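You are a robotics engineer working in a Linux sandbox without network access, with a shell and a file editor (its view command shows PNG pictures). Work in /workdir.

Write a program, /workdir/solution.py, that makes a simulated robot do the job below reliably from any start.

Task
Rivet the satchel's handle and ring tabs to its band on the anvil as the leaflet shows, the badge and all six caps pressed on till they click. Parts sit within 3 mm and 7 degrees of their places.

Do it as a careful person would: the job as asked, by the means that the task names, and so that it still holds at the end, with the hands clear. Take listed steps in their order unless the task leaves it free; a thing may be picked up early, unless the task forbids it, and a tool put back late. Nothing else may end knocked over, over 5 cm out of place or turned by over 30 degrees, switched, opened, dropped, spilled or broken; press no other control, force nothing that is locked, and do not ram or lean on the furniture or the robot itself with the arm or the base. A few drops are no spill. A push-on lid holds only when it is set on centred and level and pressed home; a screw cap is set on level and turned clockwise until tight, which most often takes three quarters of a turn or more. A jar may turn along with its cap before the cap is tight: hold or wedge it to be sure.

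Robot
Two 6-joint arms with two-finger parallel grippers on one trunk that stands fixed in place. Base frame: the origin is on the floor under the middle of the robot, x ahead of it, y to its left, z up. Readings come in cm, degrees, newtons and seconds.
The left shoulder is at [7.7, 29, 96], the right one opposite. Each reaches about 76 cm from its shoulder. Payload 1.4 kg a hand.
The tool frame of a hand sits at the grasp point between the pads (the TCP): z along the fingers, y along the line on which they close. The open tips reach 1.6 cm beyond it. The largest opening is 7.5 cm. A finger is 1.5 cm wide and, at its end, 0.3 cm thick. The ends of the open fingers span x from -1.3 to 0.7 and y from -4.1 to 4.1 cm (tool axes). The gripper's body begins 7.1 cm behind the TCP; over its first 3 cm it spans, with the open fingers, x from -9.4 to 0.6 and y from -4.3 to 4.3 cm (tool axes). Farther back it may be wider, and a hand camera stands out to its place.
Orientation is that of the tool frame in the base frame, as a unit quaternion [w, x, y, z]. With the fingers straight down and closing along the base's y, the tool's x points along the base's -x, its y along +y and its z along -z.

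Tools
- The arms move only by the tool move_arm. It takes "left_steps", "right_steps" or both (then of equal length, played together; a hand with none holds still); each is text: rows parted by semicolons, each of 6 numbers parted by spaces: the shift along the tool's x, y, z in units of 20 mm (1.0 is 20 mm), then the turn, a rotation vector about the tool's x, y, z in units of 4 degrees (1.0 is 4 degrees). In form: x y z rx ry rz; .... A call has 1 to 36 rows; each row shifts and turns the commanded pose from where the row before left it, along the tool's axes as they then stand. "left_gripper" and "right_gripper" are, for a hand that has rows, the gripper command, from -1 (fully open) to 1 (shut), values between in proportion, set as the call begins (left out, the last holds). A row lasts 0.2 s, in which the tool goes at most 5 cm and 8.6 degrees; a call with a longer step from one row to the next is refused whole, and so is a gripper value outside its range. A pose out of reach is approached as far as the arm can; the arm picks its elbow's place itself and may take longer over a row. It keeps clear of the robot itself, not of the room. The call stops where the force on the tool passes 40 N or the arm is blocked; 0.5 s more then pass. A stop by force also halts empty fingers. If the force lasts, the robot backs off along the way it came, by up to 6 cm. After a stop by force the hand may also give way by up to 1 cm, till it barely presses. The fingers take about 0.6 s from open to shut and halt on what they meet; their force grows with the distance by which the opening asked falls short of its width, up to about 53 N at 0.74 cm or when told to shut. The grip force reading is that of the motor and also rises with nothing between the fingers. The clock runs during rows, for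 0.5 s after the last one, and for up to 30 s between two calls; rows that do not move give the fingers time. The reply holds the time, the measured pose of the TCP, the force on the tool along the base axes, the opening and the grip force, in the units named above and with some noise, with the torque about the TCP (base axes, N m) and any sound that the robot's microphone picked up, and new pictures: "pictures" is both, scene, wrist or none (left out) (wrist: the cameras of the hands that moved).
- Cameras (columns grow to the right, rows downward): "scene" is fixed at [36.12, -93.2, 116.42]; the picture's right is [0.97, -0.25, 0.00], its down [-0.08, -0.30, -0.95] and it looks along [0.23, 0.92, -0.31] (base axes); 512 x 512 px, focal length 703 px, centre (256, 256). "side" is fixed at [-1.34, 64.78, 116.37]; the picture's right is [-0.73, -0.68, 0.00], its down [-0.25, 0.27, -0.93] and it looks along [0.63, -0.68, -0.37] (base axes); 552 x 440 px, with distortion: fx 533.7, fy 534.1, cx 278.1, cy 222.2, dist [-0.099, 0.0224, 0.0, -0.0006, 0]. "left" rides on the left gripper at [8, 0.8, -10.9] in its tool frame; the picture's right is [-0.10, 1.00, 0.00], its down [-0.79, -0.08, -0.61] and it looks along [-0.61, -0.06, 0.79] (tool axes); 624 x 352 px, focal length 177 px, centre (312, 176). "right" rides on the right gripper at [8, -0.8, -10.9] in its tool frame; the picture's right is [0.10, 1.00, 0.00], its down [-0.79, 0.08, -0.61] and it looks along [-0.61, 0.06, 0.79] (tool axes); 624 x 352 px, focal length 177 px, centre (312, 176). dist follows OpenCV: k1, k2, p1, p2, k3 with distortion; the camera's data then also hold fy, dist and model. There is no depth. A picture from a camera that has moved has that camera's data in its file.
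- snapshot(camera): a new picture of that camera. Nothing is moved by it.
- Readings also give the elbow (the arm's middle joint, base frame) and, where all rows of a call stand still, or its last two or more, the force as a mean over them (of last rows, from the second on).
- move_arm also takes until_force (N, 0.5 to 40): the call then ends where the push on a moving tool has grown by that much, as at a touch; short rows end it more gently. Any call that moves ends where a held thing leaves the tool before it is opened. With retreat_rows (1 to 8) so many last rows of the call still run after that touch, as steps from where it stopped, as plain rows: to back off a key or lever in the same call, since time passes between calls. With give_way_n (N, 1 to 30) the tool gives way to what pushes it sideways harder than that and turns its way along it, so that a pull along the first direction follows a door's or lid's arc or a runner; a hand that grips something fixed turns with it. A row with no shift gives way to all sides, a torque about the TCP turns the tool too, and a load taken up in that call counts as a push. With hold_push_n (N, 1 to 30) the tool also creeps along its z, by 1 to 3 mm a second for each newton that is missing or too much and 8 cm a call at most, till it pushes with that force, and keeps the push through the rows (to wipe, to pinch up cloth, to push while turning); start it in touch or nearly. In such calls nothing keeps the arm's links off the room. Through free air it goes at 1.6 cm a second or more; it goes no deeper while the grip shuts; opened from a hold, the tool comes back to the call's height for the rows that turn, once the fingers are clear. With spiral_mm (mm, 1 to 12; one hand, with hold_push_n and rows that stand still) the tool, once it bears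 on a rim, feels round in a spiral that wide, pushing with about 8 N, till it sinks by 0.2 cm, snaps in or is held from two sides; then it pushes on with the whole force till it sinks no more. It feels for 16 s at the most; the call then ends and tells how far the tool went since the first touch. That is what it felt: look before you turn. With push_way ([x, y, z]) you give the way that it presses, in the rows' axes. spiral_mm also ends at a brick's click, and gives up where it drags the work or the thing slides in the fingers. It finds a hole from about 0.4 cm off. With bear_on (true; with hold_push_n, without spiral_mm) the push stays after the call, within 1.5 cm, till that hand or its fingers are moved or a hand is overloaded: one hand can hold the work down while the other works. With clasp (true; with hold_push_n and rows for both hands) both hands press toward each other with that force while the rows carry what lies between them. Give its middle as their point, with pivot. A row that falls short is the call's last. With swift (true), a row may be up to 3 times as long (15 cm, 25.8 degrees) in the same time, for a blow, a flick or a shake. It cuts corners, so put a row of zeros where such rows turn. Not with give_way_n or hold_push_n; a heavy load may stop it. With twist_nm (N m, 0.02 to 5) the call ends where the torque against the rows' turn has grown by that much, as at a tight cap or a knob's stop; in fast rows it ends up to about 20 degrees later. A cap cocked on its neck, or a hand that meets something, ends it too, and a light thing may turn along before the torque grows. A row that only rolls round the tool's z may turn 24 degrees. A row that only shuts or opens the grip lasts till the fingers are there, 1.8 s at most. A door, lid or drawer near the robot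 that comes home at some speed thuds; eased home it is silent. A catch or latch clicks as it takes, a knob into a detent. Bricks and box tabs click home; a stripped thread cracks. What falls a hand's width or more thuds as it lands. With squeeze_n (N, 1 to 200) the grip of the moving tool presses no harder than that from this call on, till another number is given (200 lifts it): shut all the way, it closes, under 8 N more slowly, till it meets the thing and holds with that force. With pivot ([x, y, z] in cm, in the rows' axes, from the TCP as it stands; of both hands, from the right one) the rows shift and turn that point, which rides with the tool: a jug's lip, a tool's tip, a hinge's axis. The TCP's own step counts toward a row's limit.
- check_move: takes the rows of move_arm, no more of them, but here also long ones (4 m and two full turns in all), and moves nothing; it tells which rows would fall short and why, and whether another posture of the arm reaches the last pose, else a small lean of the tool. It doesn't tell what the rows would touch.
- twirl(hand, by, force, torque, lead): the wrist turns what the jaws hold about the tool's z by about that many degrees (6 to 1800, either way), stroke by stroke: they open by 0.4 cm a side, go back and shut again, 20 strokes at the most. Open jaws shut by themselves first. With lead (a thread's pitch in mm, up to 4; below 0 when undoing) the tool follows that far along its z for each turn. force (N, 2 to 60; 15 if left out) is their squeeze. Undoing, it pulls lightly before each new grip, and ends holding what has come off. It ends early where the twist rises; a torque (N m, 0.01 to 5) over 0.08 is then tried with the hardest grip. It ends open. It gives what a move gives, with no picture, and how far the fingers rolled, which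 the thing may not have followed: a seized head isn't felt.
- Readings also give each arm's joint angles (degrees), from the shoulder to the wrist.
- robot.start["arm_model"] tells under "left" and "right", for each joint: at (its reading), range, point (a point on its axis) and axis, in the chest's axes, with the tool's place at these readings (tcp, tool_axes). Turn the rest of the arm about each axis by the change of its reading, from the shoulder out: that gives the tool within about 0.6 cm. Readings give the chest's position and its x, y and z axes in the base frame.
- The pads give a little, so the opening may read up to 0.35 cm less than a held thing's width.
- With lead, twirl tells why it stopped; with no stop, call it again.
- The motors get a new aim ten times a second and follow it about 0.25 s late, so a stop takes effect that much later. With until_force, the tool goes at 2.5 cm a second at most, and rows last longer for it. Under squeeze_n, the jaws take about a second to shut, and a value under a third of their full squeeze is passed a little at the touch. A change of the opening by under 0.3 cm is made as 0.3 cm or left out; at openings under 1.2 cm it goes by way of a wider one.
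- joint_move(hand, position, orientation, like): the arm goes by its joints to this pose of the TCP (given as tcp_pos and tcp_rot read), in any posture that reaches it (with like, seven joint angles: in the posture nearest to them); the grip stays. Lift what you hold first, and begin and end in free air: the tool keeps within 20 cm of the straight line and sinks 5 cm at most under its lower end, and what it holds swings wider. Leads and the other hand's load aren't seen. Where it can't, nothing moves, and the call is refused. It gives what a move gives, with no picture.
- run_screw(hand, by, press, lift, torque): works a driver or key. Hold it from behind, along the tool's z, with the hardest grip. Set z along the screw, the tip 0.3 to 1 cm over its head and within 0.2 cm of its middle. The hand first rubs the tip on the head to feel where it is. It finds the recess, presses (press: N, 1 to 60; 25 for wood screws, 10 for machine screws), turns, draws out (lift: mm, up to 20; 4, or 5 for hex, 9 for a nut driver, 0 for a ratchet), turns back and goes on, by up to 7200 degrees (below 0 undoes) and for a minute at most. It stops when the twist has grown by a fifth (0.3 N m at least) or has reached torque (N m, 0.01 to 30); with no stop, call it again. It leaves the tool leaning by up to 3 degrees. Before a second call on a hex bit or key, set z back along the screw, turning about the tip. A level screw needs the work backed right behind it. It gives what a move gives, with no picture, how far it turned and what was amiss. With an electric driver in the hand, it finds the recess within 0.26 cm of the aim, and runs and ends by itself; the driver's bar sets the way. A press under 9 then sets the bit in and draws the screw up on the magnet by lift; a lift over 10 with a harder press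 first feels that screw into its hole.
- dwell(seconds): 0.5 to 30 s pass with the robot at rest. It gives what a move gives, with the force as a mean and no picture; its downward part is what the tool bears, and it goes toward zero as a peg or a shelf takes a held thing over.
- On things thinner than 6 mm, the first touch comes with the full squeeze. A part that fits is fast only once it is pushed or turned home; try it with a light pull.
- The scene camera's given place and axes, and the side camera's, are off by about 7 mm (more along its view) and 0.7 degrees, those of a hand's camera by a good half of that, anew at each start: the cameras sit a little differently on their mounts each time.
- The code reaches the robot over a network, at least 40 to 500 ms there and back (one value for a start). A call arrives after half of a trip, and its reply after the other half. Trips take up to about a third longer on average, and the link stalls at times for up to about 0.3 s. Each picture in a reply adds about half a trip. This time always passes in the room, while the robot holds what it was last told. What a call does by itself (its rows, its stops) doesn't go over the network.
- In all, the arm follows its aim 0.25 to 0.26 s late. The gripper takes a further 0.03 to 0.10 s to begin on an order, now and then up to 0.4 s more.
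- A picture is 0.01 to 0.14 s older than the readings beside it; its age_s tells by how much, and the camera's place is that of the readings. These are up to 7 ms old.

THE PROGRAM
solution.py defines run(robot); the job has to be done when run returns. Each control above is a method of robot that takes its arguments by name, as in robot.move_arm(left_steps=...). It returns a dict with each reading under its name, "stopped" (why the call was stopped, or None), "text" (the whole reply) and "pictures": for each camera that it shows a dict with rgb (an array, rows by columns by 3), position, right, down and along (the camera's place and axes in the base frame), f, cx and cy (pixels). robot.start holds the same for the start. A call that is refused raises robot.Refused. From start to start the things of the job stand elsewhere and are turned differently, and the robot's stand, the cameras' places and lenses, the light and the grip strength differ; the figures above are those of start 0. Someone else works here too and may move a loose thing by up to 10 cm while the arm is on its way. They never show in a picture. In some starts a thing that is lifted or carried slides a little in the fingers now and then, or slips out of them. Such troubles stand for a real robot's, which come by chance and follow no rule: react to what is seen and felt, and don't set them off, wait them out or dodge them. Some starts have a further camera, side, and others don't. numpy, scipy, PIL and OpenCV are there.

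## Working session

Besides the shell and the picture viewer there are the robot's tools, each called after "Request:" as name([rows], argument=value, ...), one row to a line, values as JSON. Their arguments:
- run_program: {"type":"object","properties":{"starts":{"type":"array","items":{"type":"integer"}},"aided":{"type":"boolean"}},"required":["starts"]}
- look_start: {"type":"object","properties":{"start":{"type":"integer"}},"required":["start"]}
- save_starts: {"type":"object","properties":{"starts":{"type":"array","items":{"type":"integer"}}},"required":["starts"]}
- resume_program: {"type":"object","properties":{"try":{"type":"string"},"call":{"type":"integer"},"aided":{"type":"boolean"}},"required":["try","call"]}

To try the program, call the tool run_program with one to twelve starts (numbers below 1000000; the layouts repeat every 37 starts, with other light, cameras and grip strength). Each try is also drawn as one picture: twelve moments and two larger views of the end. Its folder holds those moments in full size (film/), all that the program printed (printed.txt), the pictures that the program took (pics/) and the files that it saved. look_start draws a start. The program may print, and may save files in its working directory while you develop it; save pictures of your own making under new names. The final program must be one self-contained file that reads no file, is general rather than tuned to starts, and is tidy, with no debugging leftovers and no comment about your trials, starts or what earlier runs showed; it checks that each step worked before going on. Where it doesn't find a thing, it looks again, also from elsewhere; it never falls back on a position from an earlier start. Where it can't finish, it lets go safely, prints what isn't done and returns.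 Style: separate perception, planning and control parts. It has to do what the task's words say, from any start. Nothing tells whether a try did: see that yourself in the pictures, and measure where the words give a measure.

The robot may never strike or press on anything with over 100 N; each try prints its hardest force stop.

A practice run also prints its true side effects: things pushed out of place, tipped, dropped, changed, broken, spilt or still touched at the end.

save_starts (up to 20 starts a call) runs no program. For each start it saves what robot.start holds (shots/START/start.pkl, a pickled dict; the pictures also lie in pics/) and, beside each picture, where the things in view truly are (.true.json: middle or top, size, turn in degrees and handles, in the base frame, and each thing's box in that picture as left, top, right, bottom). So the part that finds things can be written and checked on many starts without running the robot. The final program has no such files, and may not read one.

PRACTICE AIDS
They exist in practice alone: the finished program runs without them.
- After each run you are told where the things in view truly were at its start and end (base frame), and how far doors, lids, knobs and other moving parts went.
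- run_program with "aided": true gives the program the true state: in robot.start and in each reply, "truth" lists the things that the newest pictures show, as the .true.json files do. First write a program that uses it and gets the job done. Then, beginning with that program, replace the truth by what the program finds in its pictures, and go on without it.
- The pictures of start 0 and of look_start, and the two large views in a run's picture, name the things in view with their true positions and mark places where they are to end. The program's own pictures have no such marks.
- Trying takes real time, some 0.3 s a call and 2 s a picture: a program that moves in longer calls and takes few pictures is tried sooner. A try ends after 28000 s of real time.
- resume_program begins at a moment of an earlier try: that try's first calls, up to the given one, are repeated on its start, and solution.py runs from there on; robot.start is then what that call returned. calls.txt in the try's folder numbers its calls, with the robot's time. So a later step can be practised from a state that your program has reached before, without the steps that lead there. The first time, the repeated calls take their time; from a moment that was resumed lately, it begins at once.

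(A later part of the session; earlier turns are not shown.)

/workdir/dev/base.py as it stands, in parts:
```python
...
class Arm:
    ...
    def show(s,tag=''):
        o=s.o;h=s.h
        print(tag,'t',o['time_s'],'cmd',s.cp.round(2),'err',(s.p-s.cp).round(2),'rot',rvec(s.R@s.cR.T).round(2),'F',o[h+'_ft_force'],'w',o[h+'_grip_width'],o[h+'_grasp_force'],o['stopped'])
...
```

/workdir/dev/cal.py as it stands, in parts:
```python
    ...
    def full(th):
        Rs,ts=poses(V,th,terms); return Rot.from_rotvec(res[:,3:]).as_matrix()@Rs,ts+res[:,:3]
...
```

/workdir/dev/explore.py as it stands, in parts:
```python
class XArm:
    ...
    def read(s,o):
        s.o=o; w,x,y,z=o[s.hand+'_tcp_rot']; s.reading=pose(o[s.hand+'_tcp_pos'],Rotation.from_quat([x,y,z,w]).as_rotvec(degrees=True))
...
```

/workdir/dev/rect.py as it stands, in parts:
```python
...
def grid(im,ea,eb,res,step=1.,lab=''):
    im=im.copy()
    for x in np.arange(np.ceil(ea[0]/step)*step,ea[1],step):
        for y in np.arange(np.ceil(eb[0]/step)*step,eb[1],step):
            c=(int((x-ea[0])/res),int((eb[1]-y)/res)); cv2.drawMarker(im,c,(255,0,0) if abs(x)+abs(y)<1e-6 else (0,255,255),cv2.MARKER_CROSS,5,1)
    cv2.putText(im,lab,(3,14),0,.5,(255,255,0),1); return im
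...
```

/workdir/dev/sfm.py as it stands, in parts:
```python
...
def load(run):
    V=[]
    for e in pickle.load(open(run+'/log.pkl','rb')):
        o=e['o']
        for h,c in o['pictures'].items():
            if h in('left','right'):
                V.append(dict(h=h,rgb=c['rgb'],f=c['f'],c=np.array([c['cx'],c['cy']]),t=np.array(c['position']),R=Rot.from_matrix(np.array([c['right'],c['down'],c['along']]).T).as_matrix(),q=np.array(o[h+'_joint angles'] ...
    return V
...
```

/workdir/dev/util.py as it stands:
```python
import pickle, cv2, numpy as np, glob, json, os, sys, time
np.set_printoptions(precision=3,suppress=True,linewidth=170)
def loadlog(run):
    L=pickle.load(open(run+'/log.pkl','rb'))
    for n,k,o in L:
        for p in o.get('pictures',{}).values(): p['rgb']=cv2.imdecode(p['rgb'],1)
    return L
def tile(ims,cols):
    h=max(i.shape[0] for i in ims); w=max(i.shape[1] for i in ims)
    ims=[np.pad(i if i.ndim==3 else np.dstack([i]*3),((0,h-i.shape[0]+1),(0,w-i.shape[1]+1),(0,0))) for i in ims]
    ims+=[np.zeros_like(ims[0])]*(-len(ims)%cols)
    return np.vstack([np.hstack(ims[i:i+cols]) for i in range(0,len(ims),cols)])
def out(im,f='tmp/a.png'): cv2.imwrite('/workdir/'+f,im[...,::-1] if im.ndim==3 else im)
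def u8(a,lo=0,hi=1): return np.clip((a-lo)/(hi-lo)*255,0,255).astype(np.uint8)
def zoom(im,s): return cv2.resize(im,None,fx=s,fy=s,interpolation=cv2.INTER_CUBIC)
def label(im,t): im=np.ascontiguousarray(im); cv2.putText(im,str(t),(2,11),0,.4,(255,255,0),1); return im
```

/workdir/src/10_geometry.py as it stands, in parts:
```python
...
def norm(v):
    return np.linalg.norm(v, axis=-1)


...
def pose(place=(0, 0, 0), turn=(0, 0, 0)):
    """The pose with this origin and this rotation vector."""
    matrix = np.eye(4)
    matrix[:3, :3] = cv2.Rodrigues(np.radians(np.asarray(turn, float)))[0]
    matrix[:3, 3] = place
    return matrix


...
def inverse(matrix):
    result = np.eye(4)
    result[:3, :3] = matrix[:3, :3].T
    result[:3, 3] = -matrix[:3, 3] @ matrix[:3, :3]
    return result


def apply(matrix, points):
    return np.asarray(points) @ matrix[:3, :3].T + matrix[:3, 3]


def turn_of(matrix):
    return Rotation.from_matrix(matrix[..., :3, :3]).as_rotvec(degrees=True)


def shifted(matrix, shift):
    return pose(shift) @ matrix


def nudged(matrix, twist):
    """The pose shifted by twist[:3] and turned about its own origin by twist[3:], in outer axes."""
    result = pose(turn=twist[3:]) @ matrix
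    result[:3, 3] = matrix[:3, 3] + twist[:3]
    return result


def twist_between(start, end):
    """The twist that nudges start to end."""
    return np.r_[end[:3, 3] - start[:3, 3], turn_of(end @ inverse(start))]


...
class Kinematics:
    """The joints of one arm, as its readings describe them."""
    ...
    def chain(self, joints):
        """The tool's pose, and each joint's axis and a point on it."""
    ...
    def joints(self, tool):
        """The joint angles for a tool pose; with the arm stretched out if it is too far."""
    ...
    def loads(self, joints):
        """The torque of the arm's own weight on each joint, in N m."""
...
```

View /workdir/tmp/a.png

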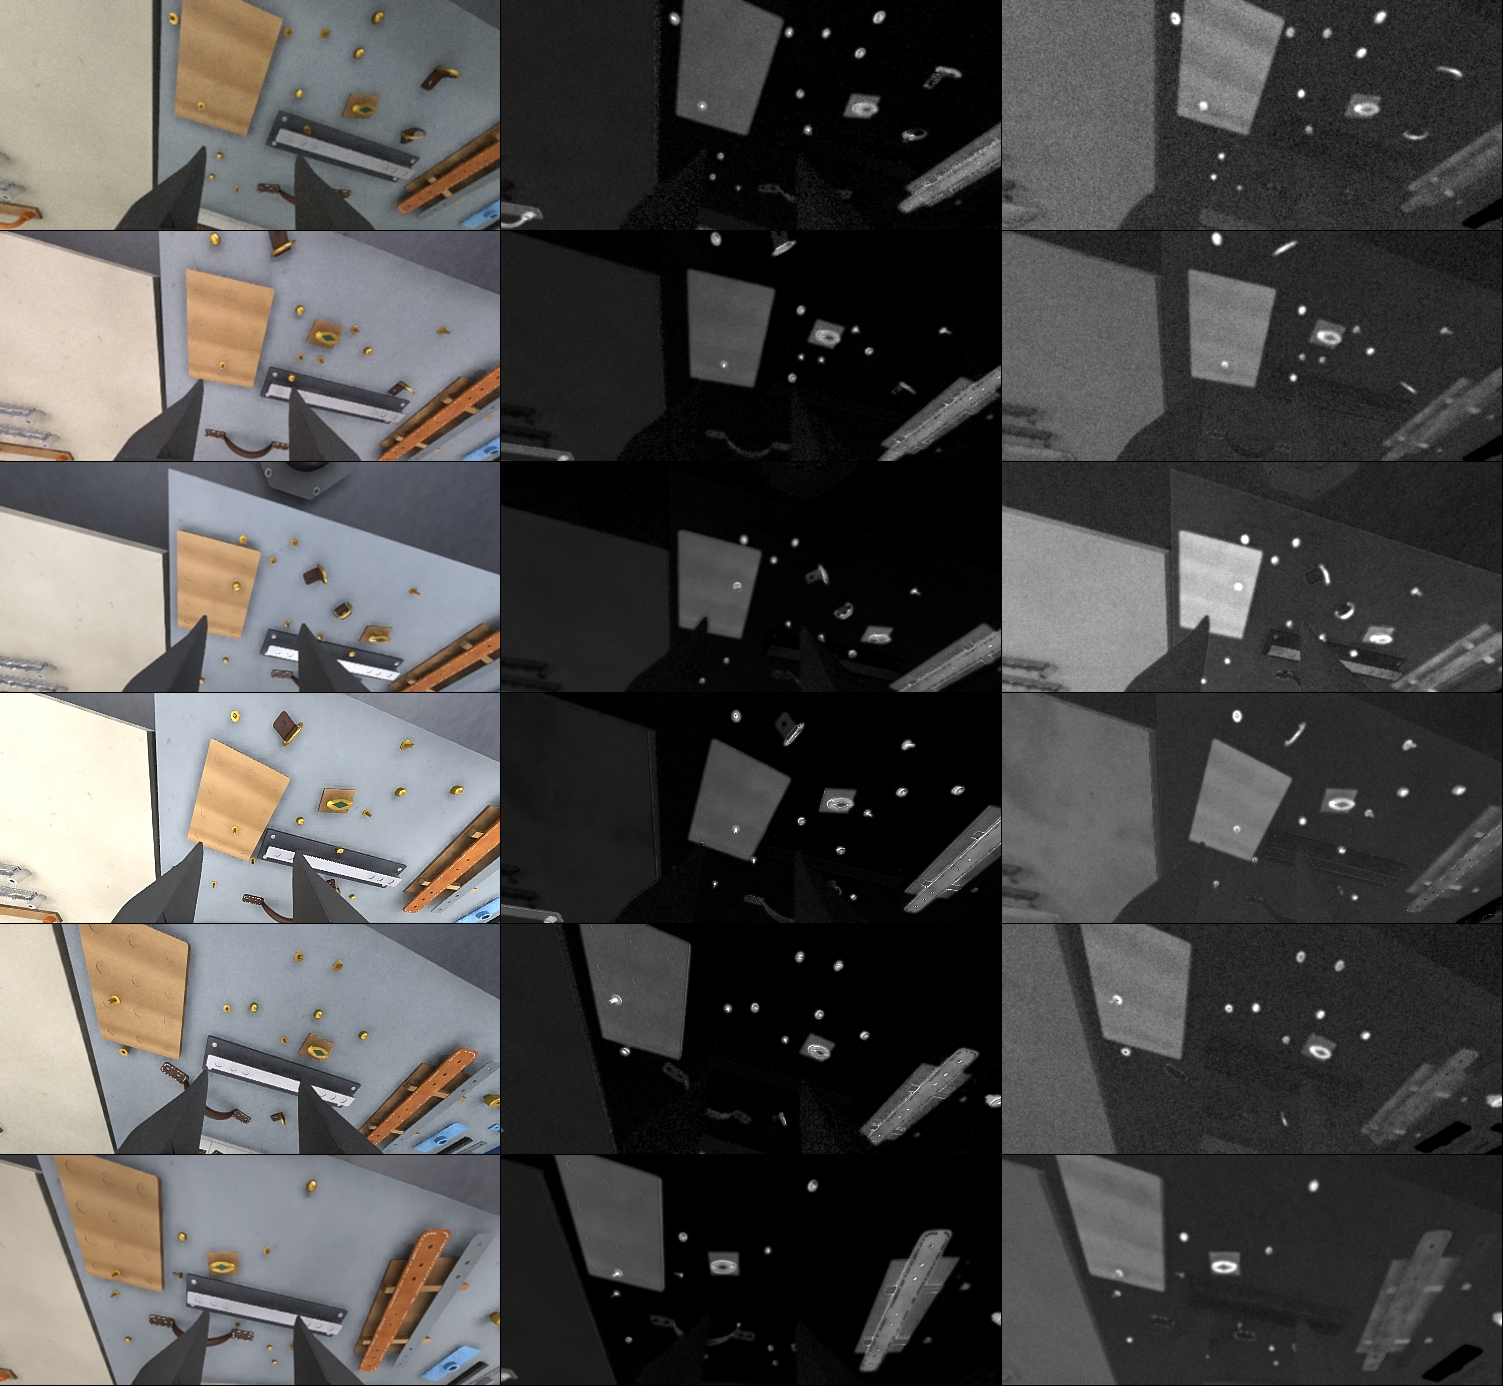

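```bash
cd /workdir; cat > src/20_camera.py <<'E'


# =============================================================================================
# Perception
# =============================================================================================

TABLE = 74.0
FINGER_END = 1.6


class Eye:
    """The camera of one hand, and what is known of how its true pose differs from the read one.

    The differences are joint offsets, the joints' sag under the arm's weight, and the mount.
    """

    SPREAD = np.r_[[2.0] * 6, 0.1, 0.2, 0.6, 1.2, [0.3] * 3, [0.4] * 3]

    def __init__(self, hand, start):
        self.hand = hand
        self.kinematics = Kinematics(hand, start["chest position"])
        self.mount = inverse(read_tool(start, hand)) @ read_camera(start["pictures"][hand])
        self.errors = np.zeros(len(self.SPREAD))
        self.grip = inverse(self.mount)  # the pose of the fingers in the camera's axes
        self.white = None

    def bend(self, joints):
        """How far the true joint angles are from the read ones."""
        return self.errors[:6] + np.r_[0, self.errors[6:10] * self.kinematics.loads(joints)[1:5], 0]

    def seat(self):
        return self.mount @ pose(self.errors[10:13], self.errors[13:])

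    def camera(self, joints, slack=0):
        """The true camera pose, and how it is nudged by each joint and by each of the errors."""
        tool, axes, points = self.kinematics.chain(joints + self.bend(joints) + slack)
        camera = tool @ self.seat()
        by_joint = np.c_[np.radians(np.cross(axes, camera[:3, 3] - points)), axes].T
        by_sag = by_joint[:, 1:5] * self.kinematics.loads(joints)[1:5]
        return camera, by_joint, np.c_[by_joint, by_sag, np.kron(np.eye(2), camera[:3, :3])]

    def fingers(self, joints):
        """The true pose of the fingers at these joint readings."""
        return self.kinematics.tool(joints + self.bend(joints)) @ self.seat() @ self.grip

    def joints_for(self, fingers):
        """The joint readings at which the fingers truly have this pose."""
        true = self.kinematics.joints(fingers @ inverse(self.seat() @ self.grip))
        return true - self.bend(true - self.errors[:6])


def read_tool(reply, hand):
    turn = Rotation.from_quat(np.roll(reply[hand + "_tcp_rot"], -1))
    return pose(reply[hand + "_tcp_pos"], turn.as_rotvec(degrees=True))


def read_camera(picture):
    axes = np.column_stack([picture["right"], picture["down"], picture["along"]])
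    return pose(picture["position"], turn_of(axes))


def hull(points):
    return cv2.convexHull(np.asarray(points, np.float32), returnPoints=False)[:, 0]


def fill(mask, outline, value=1):
    corners = np.round(np.clip(outline, -2000, 2000) * 16).astype(np.int32)
    cv2.fillConvexPoly(mask, corners[hull(outline)], value, shift=4)


def finger_solids(opening):
    """The two fingers in the tool frame, each as a stack of convex pieces."""
    # height above the tip, x of the slanted edge, thickness
    sections = [(0, -0.6, 0.2), (1, -1.55, 0.4), (2, -2.45, 0.55), (3, -3.4, 0.8), (4, -4.5, 1.2),
                (5, -6.2, 1.6), (5.8, -9.4, 2.0), (8.7, -9.4, 2.4)]
    return [np.array([(x, side * (opening / 2 + y), FINGER_END - height)
                      for height, edge, thickness in pair for x in (edge, 0.7) for y in (0, thickness)])
            for side in (-1, 1) for pair in zip(sections, sections[1:])]


class View:
    """One picture of a hand camera, white-balanced on the table."""

    SLACK = np.array([0.1, 0.04, 0.06, 0.06, 0.07, 0.07])  # play of the joints

    def __init__(self, eye, reply):
        picture = reply["pictures"][eye.hand]
        self.eye = eye
        self.focal = picture["f"]
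        self.centre = np.array([picture["cx"], picture["cy"]]) - 0.5
        self.opening = reply[eye.hand + "_grip_width"]
        self.joints = eye.kinematics.joints(read_camera(picture) @ inverse(eye.mount))
        self.slack = np.zeros(6)
        self.update()
        self.raw = picture["rgb"]
        self.clear = self.beside_gripper()
        self.white = self.table_colour()

    def update(self):
        self.camera, self.by_slack, self.by_errors = self.eye.camera(self.joints, self.slack)

    @property
    def fingers(self):
        return self.camera @ self.eye.grip

    def pixels(self, seen):
        """The pixels of points given in the camera's axes."""
        return seen[..., :2] / np.maximum(seen[..., 2:], 0.5) * self.focal + self.centre

    def project(self, points):
        return self.pixels(apply(inverse(self.camera), points))

    def rays(self, pixels):
        flat = (np.asarray(pixels) - self.centre) / self.focal
        return np.concatenate([flat, np.ones_like(flat[..., :1])], -1) @ self.camera[:3, :3].T

    def on_level(self, pixels, level):
        """The points at this height that the pixels show."""
        rays = self.rays(pixels)
        depth = (level - self.camera[2, 3]) / np.minimum(rays[..., 2:], -1e-3)
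        return self.camera[:3, 3] + rays * depth

    def scale(self, points):
        """Pixels per cm at these points."""
        return self.focal / np.maximum((points - self.camera[:3, 3]) @ self.camera[:3, 2], 0.5)

    def beside_gripper(self, margin=2):
        mask = np.zeros(self.raw.shape[:2], np.uint8)
        body = np.array(list(itertools.product((-9.4, 1.0), (-5.2, 5.2), (-5.2, -8.0))))
        for solid in finger_solids(self.opening) + [body]:
            fill(mask, self.pixels(apply(self.eye.grip, solid)))
        return 1 - cv2.dilate(mask, np.ones((2 * margin + 1,) * 2, np.uint8))

    def table_colour(self):
        """The commonest greyish colour where the table should be."""
        rows, columns = np.nonzero(self.clear[::4, ::4])
        spots = self.on_level(np.c_[columns, rows] * 4.0, TABLE)
        colours = self.raw[rows * 4, columns * 4].astype(np.float32) + 1
        tint = np.log(colours[:, 2] / colours[:, 0])
        keep = ((abs(spots[:, 0] - 45) < 22) & (abs(spots[:, 1] - 5) < 35) & (abs(tint - 0.12) < 0.2)
                & (colours[:, 1] > 55))
        if keep.sum() < 50:
            return np.full(3, 130, np.float32) if self.eye.white is None else self.eye.white
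        self.eye.white = np.median(colours[keep], 0)
        return self.eye.white

    def channel(self, name):
        """The picture as "rgb", "grey" or "gold" (how yellow it is), with the table at 1 or 0."""
        rgb = self.raw.astype(np.float32) / self.white
        if name == "grey":
            return rgb.mean(2)
        if name == "gold":
            return (rgb[..., 1] - rgb[..., 2]) / (rgb[..., 1] + rgb[..., 2] + 0.15)
        return rgb

    def shows(self, points):
        return sample(self.clear, self.project(points), cv2.INTER_NEAREST) > 0


def sample(image, pixels, method=cv2.INTER_LINEAR):
    """The image's values at pixels of any array shape; zero outside it."""
    flat = np.asarray(pixels, np.float32).reshape(-1, 2)
    padded = np.resize(flat, (len(flat) // 512 + 1, 512, 2)) if len(flat) else np.zeros((1, 1, 2), np.float32)
    values = cv2.remap(image, padded, None, method).reshape(-1, *image.shape[2:])
    return values[:len(flat)].reshape(np.shape(pixels)[:-1] + image.shape[2:])


class Body:
    """A rigid thing: its shape, its pose, and how far that may be from a first guess."""

    def __init__(self, shape, guess, spread=(0,) * 6):
        self.shape = shape
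        self.pose = guess.copy()
        self.holder = None  # the eye of the hand that holds it; the pose is then in the tool frame
        self.expect(spread)

    def expect(self, spread):
        self.guess, self.spread = self.pose.copy(), np.maximum(spread, 1e-4)

    @property
    def place(self):
        return self.pose[:3, 3]


class Sighting:
    """Where points of a body were found in a view, each measured along one picture direction."""

    def __init__(self, view, body, points, directions, pixels, noise):
        self.view, self.body, self.points, self.directions = view, body, points, directions
        self.offsets = np.sum(directions * pixels, 1)
        self.noise = np.broadcast_to(noise, len(points))

    def linearise(self):
        """The misfit in pixels and its slopes by nudges of the camera and of the body."""
        view, body = self.view, self.body
        outer = view.fingers if body.holder is view.eye else np.eye(4)
        world = apply(outer @ body.pose, self.points)
        seen = apply(inverse(view.camera), world)
        misfit = np.sum(self.directions * view.pixels(seen), 1) - self.offsets
        depth = np.maximum(seen[:, 2:], 0.5)
        along = -np.sum(self.directions * seen[:, :2], 1, keepdims=True) / depth
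        slope = (np.c_[self.directions, along] * view.focal / depth) @ view.camera[:3, :3].T
        by_camera = -np.c_[slope, np.radians(np.cross(world - view.camera[:3, 3], slope))]
        slope = slope @ outer[:3, :3]
        by_body = np.c_[slope, np.radians(np.cross(self.points @ body.pose[:3, :3].T, slope))]
        return misfit, by_camera * (body.holder is not view.eye), by_body


def adjust(sightings, bodies=(), views=(), eyes=(), tolerance=1.0, rounds=2):
    """Moves the given bodies, views and eyes to fit the sightings; returns the covariances."""
    slots, size = {}, 0
    for item in (*bodies, *views, *eyes):
        width = len(Eye.SPREAD) if item in eyes else 6
        slots[item], size = np.arange(size, size + width), size + width
    for _ in range(rounds):
        weights = np.concatenate([b.spread for b in bodies] + [View.SLACK] * len(views)
                                 + [Eye.SPREAD] * len(eyes)) ** -2.0
        gradient = weights * np.concatenate([twist_between(b.guess, b.pose) for b in bodies]
                                            + [v.slack for v in views] + [e.errors for e in eyes])
        normal = np.diag(weights)
        for sighting in sightings:
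            view = sighting.view
            misfit, by_camera, by_body = sighting.linearise()
            blocks = [(slots[item], slope) for item, slope in (
                (sighting.body, by_body), (view, by_camera @ view.by_slack),
                (view.eye, by_camera @ view.by_errors)) if item in slots]
            if blocks:
                index, slope = np.concatenate([b[0] for b in blocks]), np.hstack([b[1] for b in blocks])
                weight = sighting.noise ** -2.0 / (1 + (misfit / tolerance) ** 2)
                normal[np.ix_(index, index)] += slope.T @ (slope * weight[:, None])
                gradient[index] += slope.T @ (weight * misfit)
        covariance = np.linalg.inv(normal)
        step = -covariance @ gradient
        for body in bodies:
            body.pose = nudged(body.pose, step[slots[body]])
        for eye in eyes:
            eye.errors = eye.errors + step[slots[eye]]
        for view in views:
            view.slack = view.slack + step[slots[view]]
            view.update()
    return {item: covariance[np.ix_(slot, slot)] for item, slot in slots.items()}


def gold_spots(view):
    """The middles and areas (cm2, facing the camera) of small gold things on a grey ground."""
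    gold = cv2.GaussianBlur(view.channel("gold"), (0, 0), 0.8)
    count, labels, boxes, _ = cv2.connectedComponentsWithStats((gold > 0.13).astype(np.uint8))
    spots = []
    for label in range(1, count):
        left, top, width, height, area = boxes[label]
        if area < 6 or max(width, height) > 45 or min(left, top) < 3:
            continue
        window = np.s_[top - 3:top + height + 3, left - 3:left + width + 3]
        if view.clear[window].shape != (height + 6, width + 6) or not view.clear[window].all():
            continue
        patch = gold[window] * (labels[window] == label)
        if patch.max() < 0.22:
            continue
        weight = np.clip(patch / patch.max() * 2.5 - 0.5, 0, 1)
        rows, columns = np.indices(weight.shape)
        pixel = np.array([np.sum(weight * columns), np.sum(weight * rows)]) / weight.sum() + [left - 3, top - 3]
        place = view.on_level(pixel, TABLE + 0.5)
        area = weight.sum() / view.scale(place) ** 2 / norm(view.rays(pixel))
        if 0.4 < area < 2.0 and 15 < place[0] < 76 and abs(place[1]) < 55:
            spots.append((pixel, area))
    return spots


def match_patterns(seen, known, reach):
    """Pairs points of two plane patterns that differ by a small shift, turn and scale."""
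    seen, known = seen[:, 0] + 1j * seen[:, 1], known[:, 0] + 1j * known[:, 1]
    best, pairs = 0, []
    for a, b in zip(*np.nonzero(abs(seen[:, None] - known) < reach)):
        for scale, turn in itertools.product((0.92, 1, 1.08), np.radians(np.linspace(-1.2, 1.2, 7) * reach)):
            gaps = abs(((seen - seen[a]) * scale * np.exp(1j * turn) + known[b])[:, None] - known)
            score = np.exp(-(gaps.min(1) / 1.2) ** 2).sum()
            if score > best:
                best = score
                pairs = [(i, j) for i, j in enumerate(gaps.argmin(1))
                         if gaps[i, j] < 1.5 and gaps[:, j].argmin() == i]
    return pairs if len(pairs) >= 3 else []


def calibrate_on_spots(views):
    """Finds the eyes' errors from how the small gold parts line up between views."""
    def sight(view, body, pixel):
        return Sighting(view, body, np.zeros((2, 3)), np.eye(2), np.array([pixel] * 2), 0.5)

    marks, sightings, done = [], [], []
    for view in views:
        view.update()
        pixels = np.array([pixel for pixel, _ in gold_spots(view)]).reshape(-1, 2)
        known = sum(other.eye is view.eye for other in done)
        done.append(view)
        eyes = list({other.eye: 0 for other in done})
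        pairs = []
        if marks and len(pixels):
            pairs = match_patterns(view.on_level(pixels, TABLE + 0.5), np.array([m.place for m in marks]),
                                   8.0 if known < 2 else 3.0)
        if pairs:
            adjust(sightings + [sight(view, marks[j], pixels[i]) for i, j in pairs], marks, done, eyes, 4.0, 4)
        for pixel in pixels:
            gaps = [norm(view.project(mark.place) - pixel) for mark in marks]
            if not gaps or min(gaps) > 3 + 0.4 * view.scale(view.on_level(pixel, TABLE)):
                marks.append(Body(None, pose(view.on_level(pixel, TABLE + 0.45)), (5, 5, 0.3, 0, 0, 0)))
                gaps.append(0)
            sightings.append(sight(view, marks[np.argmin(gaps)], pixel))
        adjust(sightings, marks, done, eyes, 1.0, 2)
    adjust(sightings, marks, done, eyes, 0.7, 4)
    return marks, sightings
E
cat > dev/off.py <<'E'
import sys; sys.path.insert(0,'/workdir/dev')
from util import *
for f in sorted(glob.glob('/workdir/src/*.py')): exec(compile(open(f).read(),f,'exec'))
def getviews(run):
    L=loadlog(run); st=L[0][2]; eyes={h:Eye(h,st) for h in('left','right')}
    V=[View(eyes[h],o) for n,k,o in L[1:] for h in o.get('pictures',{}) if h in eyes]
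    return L,eyes,V
def truth(k):
    T={}
    for f in glob.glob('/workdir/shots/%d/pics/*.true.json'%(k%37)):
        for t in json.load(open(f))['things']: T[(t['name'],tuple(t['centre']))]=t
    return list(T.values())
def rect(v,T,ea,eb,res,ch=None):
    A,B=np.meshgrid(np.arange(ea[0],ea[1],res)+res/2,np.arange(eb[1],eb[0],-res)-res/2)
    uv=v.project(apply(T,np.dstack([A,B,0*A])))
    return sample(v.raw if ch is None else v.channel(ch),uv,cv2.INTER_CUBIC),sample(v.clear,uv,cv2.INTER_NEAREST)
S9=[0,1,2,3,4,5,8,14,17,22,28,35]
E
cat > tmp/t.py <<'E'
exec(open('/workdir/dev/off.py').read())
for k in S9:
    L,eyes,V=getviews('runs/009_start%d'%k); t=time.time()
    marks,S=calibrate_on_spots(V)
    e=np.array([norm(s.linearise()[0]) for s in S]); cnt={m:sum(s.body is m for s in S) for m in marks}
    good=[m for m in marks if cnt[m]>=4]
    P=np.array([t['centre'] for t in truth(k) if 'rivet' in t['name']]); G=np.array([m.place for m in good])
    d=np.array([G[norm(G-p).argmin()]-p for p in P]); d=d[norm(d)<2.5]
    print(k,'t%.1f'%(time.time()-t),len(marks),len(good),len(S),'med %.2f'%np.median(e),'>1.5: %.2f'%np.mean(e>1.5),len(d),'/',len(P),d.mean(0).round(2),d.std(0).round(2),eyes['right'].errors[:10].round(1))
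    if k==3: out(tile([v.raw*v.clear[...,None]//2+v.raw//2 for v in (V[2],V[12])],2))
E
python tmp/t.py
```

```text
0 t1.4 18 10 96 med 0.18 >1.5: 0.01 7 / 11 [-0.61  0.09 -0.36] [0.19 0.21 0.19] [ 1.3 -0.6  0.3  0.   2.2 -1.6  0.1  0.   0.  -0.2]
1 t1.6 18 14 130 med 0.18 >1.5: 0.07 10 / 11 [-1.35 -0.14 -0.43] [0.04 0.06 0.29] [-0.4 -0.1  0.2  2.3 -1.9 -3.   0.1 -0.   0.2  0.5]
2 t1.5 17 14 117 med 0.26 >1.5: 0.03 10 / 11 [-1.51  0.73 -0.4 ] [0.34 0.31 0.29] [ 1.3 -1.6  0.6  1.2  0.4  2.9  0.1  0.   0.1  0.8]
3 t1.6 14 14 131 med 0.19 >1.5: 0.05 10 / 11 [-1.1   0.32 -0.48] [0.15 0.12 0.24] [ 0.2 -1.1  0.2  1.2 -0.1  0.8  0.1  0.1  0.2  0.9]
4 t1.5 19 13 135 med 0.16 >1.5: 0.04 9 / 11 [ 0.21 -0.33 -0.38] [0.04 0.06 0.15] [-0.4 -0.9  0.9 -1.7  0.5  1.6  0.1  0.  -0.7 -0.3]
5 t1.4 19 12 111 med 0.15 >1.5: 0.01 10 / 11 [-1.21 -1.07 -0.32] [0.28 0.19 0.19] [-1.2 -1.3  0.5  2.5  0.1 -2.6  0.1  0.1  0.3  0.1]
8 t1.6 18 15 132 med 0.26 >1.5: 0.07 11 / 11 [-1.06 -0.12 -0.51] [0.1  0.08 0.18] [-1.  -0.6  0.4  2.5 -1.2  2.6  0.1  0.   0.4  0.9]
14 t1.3 17 13 113 med 0.25 >1.5: 0.04 9 / 11 [-1.11 -0.79 -0.49] [0.2  0.21 0.12] [-1.  -0.4  0.6  2.3  0.1  1.3  0.1  0.1  0.2 -0.5]
17 t1.5 17 12 126 med 0.22 >1.5: 0.10 9 / 11 [ 0.05 -0.28 -0.42] [0.15 0.1  0.16] [-0.6 -0.1 -0.5  0.5 -0.1 -0.6  0.1  0.   0.3  0.5]
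22 t1.5 16 13 142 med 0.16 >1.5: 0.03 10 / 11 [-0.09  0.32 -0.31] [0.2  0.13 0.24] [ 1.  -0.8  0.2 -1.1 -0.1 -3.4  0.1  0.   0.1  0.6]
28 t1.4 18 11 110 med 0.18 >1.5: 0.01 7 / 11 [-0.54 -1.68 -0.25] [0.23 0.38 0.25] [-2.1 -0.7  0.3  1.7  0.8  0.5  0.1  0.1  0.1  0.1]
35 t1.3 21 11 104 med 0.23 >1.5: 0.03 9 / 11 [-1.1  -0.37 -0.31] [0.19 0.13 0.24] [-0.5 -1.   0.3  1.7  0.3  1.6  0.1  0.   0.4  0.8]
```

View /workdir/tmp/a.png

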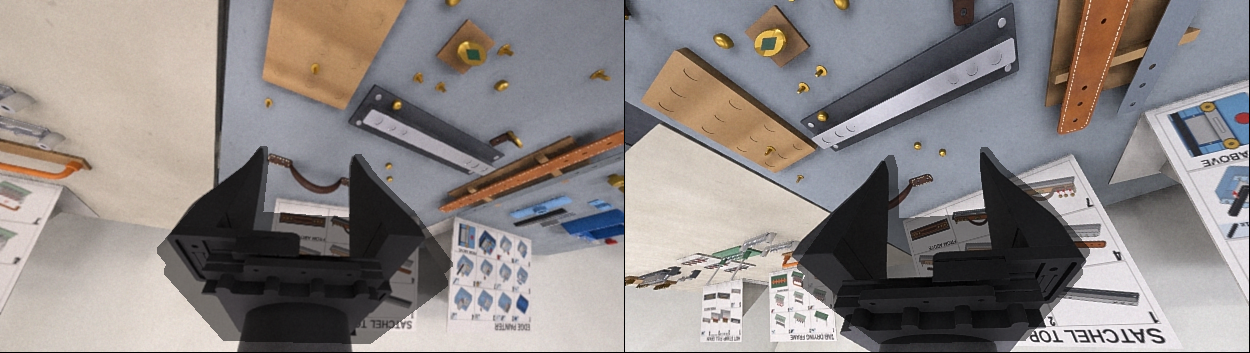

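```bash
cd /workdir; cat > tmp/t.py <<'E'
exec(open('/workdir/dev/off.py').read())
E=[]
for k in S9:
    L,eyes,V=getviews('runs/009_start%d'%k); t=time.time()
    marks,S=calibrate_on_spots(V)
    cnt={m:sum(s.body is m for s in S) for m in marks}
    good=[m for m in marks if cnt[m]>=4]; G=np.array([m.place for m in good])
    for t in truth(k):
        if 'rivet' in t['name']:
            p=np.array(t['centre']); d=norm(G-p)
            if d.min()<2.5:
                m=good[d.argmin()]; m.guess=pose(p-[0,0,.33 if 'post' in t['name'] and t['tilt']<30 else .05]); m.spread=np.array([.04,.04,.08,1e-4,1e-4,1e-4])
    C=adjust(S,marks,V,list(eyes.values()),5,4);C=adjust(S,marks,V,list(eyes.values()),.7,6)
    e=np.array([norm(s.linearise()[0]) for s in S])
    for h in eyes: print(k,h[0],'%.2f'%np.median(e),eyes[h].errors.round(2)); E.append(eyes[h].errors)
print(np.sqrt(np.diag(C[eyes['left']])))
print(np.mean(E,0),np.std(E,0),sep='\n')
E
python tmp/t.py
```

```text
0 l 0.33 [-1.41  0.78 -1.33  3.18 -1.57  2.17 -0.02  0.04  0.46  0.2   0.15  0.1  -0.53  0.24 -0.31 -0.43]
0 r 0.33 [ 0.75  0.68 -0.49  0.27  1.99 -1.44  0.01 -0.06  0.14 -1.13  0.13  0.11 -0.03 -0.   -0.06 -0.18]
1 l 0.39 [-1.49  1.59 -1.47  2.43 -1.36 -1.    0.   -0.01  0.37 -0.75  0.27  0.19 -0.21  0.2  -0.28 -0.3 ]
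1 r 0.39 [-0.93  2.19 -1.89  3.29 -1.75 -3.3  -0.01 -0.25  0.13 -0.51  0.03  0.42 -0.05 -0.09  0.1  -0.11]
2 l 0.47 [-1.87  2.9  -2.82  3.37 -1.96 -2.03 -0.01 -0.07 -0.36 -1.05 -0.22 -0.35  0.3   0.   -0.07  0.16]
2 r 0.47 [-0.32 -0.32 -0.33  1.44  0.47  2.81  0.07 -0.12  0.11 -0.08 -0.28  0.48 -0.37 -0.15 -0.38 -0.02]
3 l 0.29 [-0.59  2.03 -1.81  3.2   0.83  0.48 -0.   -0.21 -0.17 -0.85  0.41 -0.11  0.44  0.22 -0.23 -0.4 ]
3 r 0.29 [-0.57 -0.08 -0.64  1.66  0.08  0.75  0.06 -0.1   0.06  0.07  0.41  0.3  -0.44 -0.13  0.04 -0.13]
4 l 0.18 [ 0.11 -1.07  0.56 -1.46  0.13  2.56  0.06  0.11  0.23  0.58 -0.    0.13  0.14 -0.09 -0.21 -0.29]
4 r 0.18 [ 0.02 -1.16  1.16 -1.79  0.27  1.77  0.09  0.   -0.52 -0.48  0.18  0.33  0.8   0.06 -0.47 -0.38]
5 l 0.20 [-0.15 -0.81  0.48 -0.63  0.19  0.4   0.07  0.02 -0.12 -0.6   0.13  0.26  0.03 -0.1  -0.15 -0.2 ]
5 r 0.20 [-0.41  1.81 -2.17  3.37  0.19 -3.17  0.02 -0.18  0.31 -1.26 -0.36  0.22  0.    0.22  0.03  0.03]
8 l 0.38 [ 0.47  1.48 -1.09  1.28  2.5   3.89 -0.01 -0.09  0.07 -0.25 -0.11  0.19  0.26  0.01 -0.01 -0.15]
8 r 0.38 [-1.14  1.22 -1.16  3.35 -0.69  2.08  0.03 -0.23  0.24 -0.11 -0.27 -0.09 -0.27 -0.18  0.09  0.31]
14 l 0.35 [-0.57 -0.67 -0.13 -0.31 -0.72 -0.07  0.05  0.08 -0.2   0.12 -0.    0.06 -0.26 -0.31 -0.03 -0.02]
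14 r 0.35 [-0.71  2.28 -1.63  3.42  0.29  0.58  0.01 -0.25  0.05 -1.73 -0.04  0.07  0.16  0.28 -0.12 -0.04]
17 l 0.25 [ 0.2  -1.8   1.23 -2.4   0.99  4.18  0.1   0.13 -0.07  0.04  0.13 -0.   -0.1   0.14 -0.18 -0.42]
17 r 0.25 [-0.22 -0.3  -0.47  0.6  -0.11 -0.53  0.08 -0.04  0.24  0.28  0.22  0.27  0.16  0.08  0.26  0.06]
22 l 0.23 [-0.64  0.16 -1.13  1.79 -0.35  1.95  0.07  0.01  0.05  0.47 -0.41 -0.19 -0.52  0.26 -0.49 -0.29]
22 r 0.23 [ 0.22 -1.2   0.49 -1.36 -0.36 -3.2   0.09  0.05  0.22  0.67 -0.2   0.49  0.21 -0.08  0.05 -0.03]
28 l 0.27 [ 0.35 -1.88  1.06 -2.68 -0.01  0.79  0.09  0.14  0.19  0.48  0.5   0.    0.64 -0.29 -0.14 -0.38]
28 r 0.27 [-0.49  1.78 -1.66  2.23  0.63  0.26 -0.03 -0.06  0.05 -1.11  0.03 -0.08 -0.04 -0.14 -0.15 -0.11]
35 l 0.34 [-0.6   0.16 -0.86  0.5  -0.12  3.62  0.04  0.14  0.1   0.07  0.16 -0.04  0.27  0.01 -0.3  -0.49]
35 r 0.34 [-0.6   0.91 -1.47  2.41  0.25  1.18  0.03 -0.1   0.19 -0.18 -0.01 -0.04 -0.66  0.16  0.01  0.07]
[0.148 0.554 0.759 0.472 0.213 0.406 0.033 0.149 0.36  0.503 0.118 0.14  0.166 0.154 0.276 0.332]
[-0.442  0.445 -0.733  1.131 -0.006  0.613  0.036 -0.044  0.073 -0.296  0.035  0.114 -0.002  0.013 -0.124 -0.155]
[0.625 1.361 1.089 1.976 1.026 2.132 0.039 0.121 0.219 0.635 0.238 0.208 0.36  0.17  0.182 0.203]
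```

```bash
cd /workdir; python - <<'E'
s=open('src/20_camera.py').read()
s=s.replace("SPREAD = np.r_[[2.0] * 6, 0.1, 0.2, 0.6, 1.2, [0.3] * 3, [0.4] * 3]","SPREAD = np.r_[[2.0] * 6, 0.1, 0.2, 0.6, 1.2, [0.3] * 3, [0.4] * 3, [1.0] * 3]")
s=s.replace("pose(self.errors[10:13], self.errors[13:])","pose(self.errors[10:13], self.errors[13:16])")
s=s.replace("""        return camera, by_joint, np.c_[by_joint, by_sag, np.kron(np.eye(2), camera[:3, :3])]""","""        by_errors = np.c_[by_joint, by_sag, np.kron(np.eye(2), camera[:3, :3]), np.eye(6, 3)]
        return shifted(camera, self.errors[16:]), by_joint, by_errors""")
open('src/20_camera.py','w').write(s)
E
python tmp/t.py
```

```text
0 l 0.22 [-0.37 -1.03  0.46  2.59 -1.76  2.86  0.03  0.14  0.83  0.86 -0.01  0.02 -0.64  0.06 -0.34 -0.41  1.42  0.54 -0.1 ]
0 r 0.22 [ 0.35 -0.33  0.26 -0.08  2.22 -1.64  0.06  0.01  0.06 -0.33  0.09  0.03  0.02 -0.01 -0.01 -0.14  0.26  0.6   0.22]
1 l 0.24 [-0.59 -0.7   0.7   1.61 -1.82 -0.36  0.06  0.16  0.7   0.84  0.15  0.09 -0.27  0.03 -0.09 -0.13  1.56  0.27  0.04]
1 r 0.24 [-0.65  0.26 -0.    1.86 -1.91 -2.95  0.07  0.01  0.3   0.68  0.07  0.38 -0.05 -0.1   0.02 -0.17  1.1   0.16  0.49]
2 l 0.27 [-0.89 -2.61  2.08  2.65 -2.22 -1.3   0.17  0.09  0.5   0.52 -0.1  -0.22  0.43 -0.31 -0.13  0.02  2.45 -0.15 -0.28]
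2 r 0.27 [-0.21 -0.97  0.75 -0.09  0.44  2.9   0.08  0.14  0.4   1.17 -0.28  0.39 -0.24 -0.04 -0.33  0.02  0.68  0.18  0.86]
3 l 0.21 [ 0.13 -0.64  0.82  1.77  0.48  1.03  0.07  0.04  0.27  0.2   0.34 -0.04  0.41  0.15 -0.13 -0.31  1.48  0.16  0.18]
3 r 0.21 [-0.47 -1.17  0.4   0.73 -0.06  0.88  0.1   0.09  0.19  0.75  0.42  0.29 -0.41 -0.11  0.03 -0.14  0.64  0.13  0.34]
4 l 0.17 [-0.09 -0.42  0.15 -1.42  0.22  2.37  0.04  0.07  0.23  0.47  0.03  0.14  0.21 -0.02 -0.29 -0.36 -0.33 -0.03  0.1 ]
4 r 0.17 [-0.22 -1.41  1.18 -1.79  0.52  1.52  0.11  0.01 -0.39 -0.14  0.12  0.29  0.89  0.12 -0.38 -0.28 -0.09  0.3   0.11]
5 l 0.16 [-0.02 -1.26  0.71 -0.59  0.18  0.49  0.09  0.07 -0.   -0.29  0.12  0.25  0.05 -0.17 -0.13 -0.18  0.33 -0.03  0.02]
5 r 0.16 [ 0.   -0.73  0.23  1.87  0.23 -2.7   0.1   0.16  0.48  0.4  -0.36  0.09 -0.06  0.09  0.04  0.07  1.52  0.33  0.63]
8 l 0.28 [ 0.69 -0.79  0.64  0.55  2.37  4.11  0.06  0.05  0.29  0.46 -0.18  0.16  0.21 -0.02  0.01 -0.11  0.88 -0.07 -0.12]
8 r 0.28 [-0.43 -0.59  0.4   2.03 -1.27  2.7   0.09  0.06  0.56  1.02 -0.16 -0.16 -0.29 -0.22 -0.2   0.06  1.29 -0.24  0.39]
14 l 0.27 [-0.39 -1.17  0.48 -0.75 -0.79  0.06  0.07  0.16 -0.02  0.55 -0.02  0.04 -0.2  -0.3   0.01  0.01  0.43 -0.    0.28]
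14 r 0.27 [ 0.13  0.03  0.62  2.    0.04  1.28  0.06  0.09  0.2  -0.47 -0.09  0.06  0.06  0.14 -0.15 -0.01  1.61 -0.06  0.43]
17 l 0.23 [ 0.12 -0.53  0.54 -2.34  1.03  4.13  0.05  0.09 -0.09 -0.16  0.15 -0.05 -0.08  0.13 -0.19 -0.44 -0.32  0.05  0.27]
17 r 0.23 [-0.25 -0.63 -0.26  0.6  -0.06 -0.56  0.09 -0.03  0.2   0.29  0.2   0.27  0.13  0.06  0.28  0.09  0.09  0.09 -0.05]
22 l 0.17 [-0.11 -0.47 -0.26  1.3  -0.36  2.23  0.07  0.1   0.55  0.69 -0.38 -0.26 -0.59  0.24 -0.57 -0.38  0.81  0.07  0.09]
22 r 0.17 [-0.07 -0.36  0.04 -1.65 -0.18 -3.36  0.06  0.08  0.18  0.7  -0.24  0.44  0.31 -0.04  0.1   0.02 -0.3   0.19  0.42]
28 l 0.23 [ 0.11 -0.86 -0.07 -2.09 -0.34  0.77  0.04  0.01  0.03 -0.09  0.46  0.14  0.54 -0.18 -0.03 -0.28 -0.78  0.35 -0.62]
28 r 0.23 [-0.11 -1.41  0.62  1.41  0.75  0.48  0.09  0.12  0.08  0.37  0.01 -0.13 -0.03 -0.12 -0.13 -0.08  1.13  0.28  0.02]
35 l 0.28 [ 0.18 -0.4   0.09  0.43 -0.18  4.17  0.07  0.1  -0.1   0.16 -0.07 -0.04 -0.15 -0.2   0.01 -0.17  0.9   0.5   0.11]
35 r 0.28 [-0.35 -0.42  0.3   1.27  0.32  1.51  0.06  0.04  0.42  0.98 -0.04 -0.12 -0.68  0.17  0.05  0.14  0.88  0.19  0.5 ]
[0.211 0.8   0.81  0.612 0.245 0.419 0.04  0.154 0.383 0.538 0.126 0.16  0.184 0.161 0.288 0.337 0.208 0.174 0.374]
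[-0.146 -0.775  0.453  0.495 -0.09   0.859  0.075  0.078  0.244  0.401  0.011  0.086 -0.017 -0.027 -0.106 -0.131  0.736  0.158  0.179]
[0.339 0.56  0.485 1.5   1.126 2.135 0.028 0.051 0.275 0.449 0.217 0.192 0.372 0.149 0.18  0.168 0.762 0.21  0.305]
```

```bash
cd /workdir; cat > tmp/t2.py <<'E'
exec(open('/workdir/dev/off.py').read())
import copy
def mk(mode):
    def camera(self,joints,slack=0):
        def f(e,sl):
            b=e[:6]+np.r_[0,e[6:10]*ld[1:5],0]
            T=self.kinematics.tool(joints+b+sl)
            if mode=='tcp':
                b2=b.copy(); b2[3:]-=e[3:6]; T[:3,3]=self.kinematics.tool(joints+b2+sl)[:3,3]
            sh=e[16:19]
            if mode=='j1': sh=pose(turn=Z*self.kinematics.sign*joints[0])[:3,:3]@sh
            if mode=='tcp': sh=sh*.1
            return shifted(T@self.mount@pose(e[10:13],e[13:16]),sh)
        ld=self.kinematics.loads(joints); c=f(self.errors,slack)
        tool,axes,points=self.kinematics.chain(joints+self.bend(joints)+slack)
        by_joint=np.c_[np.radians(np.cross(axes,c[:3,3]-points)),axes].T
        by_sag=by_joint[:,1:5]*ld[1:5]; bj=by_joint.copy(); B=np.eye(6,3)
        if mode=='tcp': bj[:3,3:]=np.radians(np.cross(axes[3:],c[:3,3]-tool[:3,3])).T; B=B*.1
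        if mode=='j1': B[:3]=pose(turn=Z*self.kinematics.sign*joints[0])[:3,:3]
        return c,by_joint,np.c_[bj,by_sag,np.kron(np.eye(2),c[:3,:3]),B]
    return camera
for k in S9:
    Eye.camera=mk('base')
    L,eyes,V=getviews('runs/009_start%d'%k); t=time.time()
    marks,S=calibrate_on_spots(V)
    cnt={m:sum(s.body is m for s in S) for m in marks}
    good=[m for m in marks if cnt[m]>=4]; G=np.array([m.place for m in good])
    for t in truth(k):
        if 'rivet' in t['name']:
            p=np.array(t['centre']); d=norm(G-p)
            if d.min()<2.5:
                m=good[d.argmin()]; m.guess=pose(p-[0,0,.33 if 'post' in t['name'] and t['tilt']<30 else .05]); m.spread=np.array([.04,.04,.08,1e-4,1e-4,1e-4])
    r=[]
    for mode in('base','j1','tcp'):
        Eye.camera=mk(mode)
        for v in V: v.update()
        C=adjust(S,marks,V,list(eyes.values()),8,4);C=adjust(S,marks,V,list(eyes.values()),.7,8)
        e=np.array([norm(s.linearise()[0]) for s in S])
        r.append([np.sum(np.log1p((e/.7)**2))*2,sum(np.sum((v.slack/View.SLACK)**2) for v in V),sum(np.sum((e.errors/Eye.SPREAD)**2) for e in eyes.values()),sum(np.sum((twist_between(m.guess,m.pose)/m.spread)**2) for m in marks)])
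    print(k,np.round(r).tolist(),np.sum(r,1).round())
E
python tmp/t2.py
```

```text
0 [[42.0, 13.0, 20.0, 36.0], [59.0, 33.0, 17.0, 46.0], [80.0, 40.0, 24.0, 32.0]] [111. 155. 176.]
1 [[117.0, 20.0, 17.0, 35.0], [169.0, 68.0, 19.0, 34.0], [172.0, 68.0, 43.0, 36.0]] [188. 290. 319.]
2 [[102.0, 20.0, 30.0, 40.0], [177.0, 76.0, 28.0, 33.0], [193.0, 82.0, 44.0, 26.0]] [192. 314. 345.]
3 [[88.0, 16.0, 16.0, 40.0], [124.0, 54.0, 16.0, 40.0], [124.0, 59.0, 37.0, 37.0]] [160. 234. 258.]
4 [[51.0, 15.0, 20.0, 25.0], [56.0, 14.0, 20.0, 27.0], [57.0, 14.0, 21.0, 28.0]] [111. 116. 119.]
5 [[27.0, 15.0, 13.0, 10.0], [41.0, 49.0, 12.0, 11.0], [47.0, 50.0, 26.0, 9.0]] [ 66. 113. 133.]
8 [[126.0, 18.0, 19.0, 31.0], [156.0, 54.0, 18.0, 32.0], [189.0, 61.0, 37.0, 29.0]] [194. 260. 316.]
14 [[80.0, 15.0, 9.0, 25.0], [99.0, 35.0, 9.0, 25.0], [107.0, 46.0, 16.0, 24.0]] [129. 169. 192.]
17 [[104.0, 18.0, 12.0, 38.0], [108.0, 19.0, 12.0, 37.0], [115.0, 23.0, 13.0, 41.0]] [172. 175. 192.]
22 [[63.0, 16.0, 23.0, 19.0], [72.0, 25.0, 22.0, 21.0], [71.0, 25.0, 30.0, 18.0]] [120. 140. 145.]
28 [[53.0, 14.0, 14.0, 64.0], [78.0, 37.0, 12.0, 64.0], [80.0, 39.0, 25.0, 67.0]] [145. 191. 211.]
35 [[111.0, 13.0, 17.0, 24.0], [123.0, 32.0, 12.0, 37.0], [122.0, 37.0, 24.0, 33.0]] [165. 204. 217.]
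```

```bash
cd /workdir
python - <<'E'
s=open('src/20_camera.py').read()
s=s.replace("    SPREAD = np.r_[[2.0] * 6, 0.1, 0.2, 0.6, 1.2, [0.3] * 3, [0.4] * 3, [1.0] * 3]",
"    SPREAD = np.r_[0.4, 0.8, 0.7, 2, 1.5, 2.5, 0.04, 0.07, 0.3, 0.5, [0.3] * 3, [0.3] * 3, 1, 0.4, 0.4]\n    SAG = np.array([0.06, 0.08, 0.3, 0.7])  # degrees per N m")
s=s.replace("return self.errors[:6] + np.r_[0, self.errors[6:10] * self.kinematics.loads(joints)[1:5], 0]","sag = (self.SAG + self.errors[6:10]) * self.kinematics.loads(joints)[1:5]\n        return self.errors[:6] + np.r_[0, sag, 0]")
s=s.replace("        return self.kinematics.tool(joints + self.bend(joints)) @ self.seat() @ self.grip","        tool = self.kinematics.tool(joints + self.bend(joints))\n        return shifted(tool @ self.seat() @ self.grip, self.errors[16:])")
s=s.replace("        true = self.kinematics.joints(fingers @ inverse(self.seat() @ self.grip))","        tool = shifted(fingers, -self.errors[16:]) @ inverse(self.seat() @ self.grip)\n        true = self.kinematics.joints(tool)")
s=s.replace("joint offsets, the joints' sag under the arm's weight, and the mount.","joint offsets, the joints' sag under the arm's weight, the camera's seat\n    on its mount, and a shift of the whole arm.")
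s=s.replace("(-9.4, 1.0), (-5.2, 5.2), (-5.2, -8.0)","(-9.4, 0.7), (-4.6, 4.6), (-6.8, -10.0)")
open('src/20_camera.py','w').write(s)
E
cat > src/22_find.py <<'E'


class Plan:
    """Looks down on the table: pictures are laid out on a level, in cells of a fixed size."""

    def __init__(self, cell=0.25, low=(14, -46), high=(86, 62)):
        self.cell, self.low = cell, np.array(low, float)
        self.grid = np.stack(np.meshgrid(*(np.arange(a, b, cell) for a, b in zip(low, high))), -1)

    def mosaic(self, views, level, measure):
        """The weighted mean over the views of measure(view), an image, laid out on this level."""
        points = np.dstack([self.grid, np.full(self.grid.shape[:2], level)])
        total = weights = 0
        for view in views:
            pixels = view.project(points)
            weight = sample(view.clear, pixels, cv2.INTER_NEAREST) * norm(points - view.camera[:3, 3]) ** -3.0
            total, weights = total + weight * sample(measure(view), pixels), weights + weight
        return (total / np.maximum(weights, 1e-9)).astype(np.float32)

    def kernel(self, yaw, inside, reach):
        """A patch turned by yaw that averages over the cells where inside(along, across) holds."""
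        ticks = np.arange(-int(reach / self.cell), int(reach / self.cell) + 1) * self.cell
        turned = (ticks + 1j * ticks[:, None]) * np.exp(-1j * np.radians(yaw))
        patch = inside(turned.real, turned.imag).astype(np.float32)
        return patch / patch.sum()

    def search(self, terms, yaws, reach):
        """The score, place and yaw at which the sum of (mosaic, inside) means is highest."""
        best = (-np.inf, None, None)
        for yaw in yaws:
            score = sum(cv2.filter2D(image, -1, self.kernel(yaw, inside, reach)) for image, inside in terms)
            cell = np.unravel_index(score.argmax(), score.shape)
            if score[cell] > best[0]:
                best = (score[cell], self.grid[cell], yaw)
        return best


def box(half_length, half_width):
    return lambda along, across: (abs(along) < half_length) & (abs(across) < half_width)


def rim(inner, outer):
    return lambda along, across: box(*outer)(along, across) & ~box(*inner)(along, across)


def search_anvil(views):
    """The anvil's rough pose: a light bar on a dark plate."""
    def grey(view):
        return np.minimum(view.channel("grey"), 1.1)

    plan = Plan()
    bar, plate = plan.mosaic(views, TABLE + 2.7, grey), plan.mosaic(views, TABLE + 0.8, grey)
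    _, place, yaw = plan.search([(bar, box(13.5, 0.9)), (-2 * plate, rim((14.2, 1.3), (15, 2.9))),
                                 (plate, rim((15.3, 3.3), (16.3, 4.3)))], np.arange(0, 180, 2), 17)
    return pose((*place, TABLE), yaw * Z)
E
cat > tmp/t.py <<'E'
exec(open('/workdir/dev/off.py').read())
ims=[]
for k in S9:
    L,eyes,V=getviews('runs/009_start%d'%k); t=time.time()
    marks,S=calibrate_on_spots(V); A=search_anvil(V)
    print(k,A[:3,3],turn_of(A),time.time()-t)
    pickle.dump((A,{h:e.errors for h,e in eyes.items()},[v.slack for v in V]),open('runs/009_start%d/cal.pkl'%k,'wb'))
    if k in(4,22):
      for i in (3,13):
        for z in (2.7,.8):
            im,m=rect(V[i],shifted(A,z*Z),(-17,17),(-4.5,4.5),.04)
            for x in range(-16,17):
                for y in range(-4,5): cv2.circle(im,(int((x+17)/.04),int((4.5-y)/.04)),1,(255,0,0) if x%5==0 and y%2==0 else (0,255,255),-1)
            ims.append(label(im,'%d v%d z%.1f'%(k,i,z)))
out(tile(ims,2))
E
python tmp/t.py
```

```text
0 [51.75 -1.75 74.  ] [ 0.  0. 90.] 3.8521549701690674
1 [41.5   8.75 74.  ] [ 0.  0. 90.] 3.9330039024353027
2 [46.25  9.   74.  ] [ 0.  0. 90.] 3.7692320346832275
3 [46.5  9.  74. ] [ 0.  0. 90.] 4.220678329467773
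4 [47.25 -6.   74.  ] [ 0.  0. 90.] 3.9924774169921875
5 [56.    3.75 74.  ] [ 0.  0. 90.] 3.931605815887451
8 [41.5  14.25 74.  ] [ 0.  0. 90.] 3.9569926261901855
14 [85.75 -3.25 74.  ] [ 0.  0. 90.] 3.761817455291748
17 [47.5  8.5 74. ] [ 0.  0. 90.] 4.005912780761719
22 [47.25 -1.25 74.  ] [ 0.  0. 90.] 3.939131736755371
28 [85.   -4.75 74.  ] [ 0.  0. 90.] 4.019361257553101
35 [47. -6. 74.] [ 0.  0. 90.] 3.847313642501831
```

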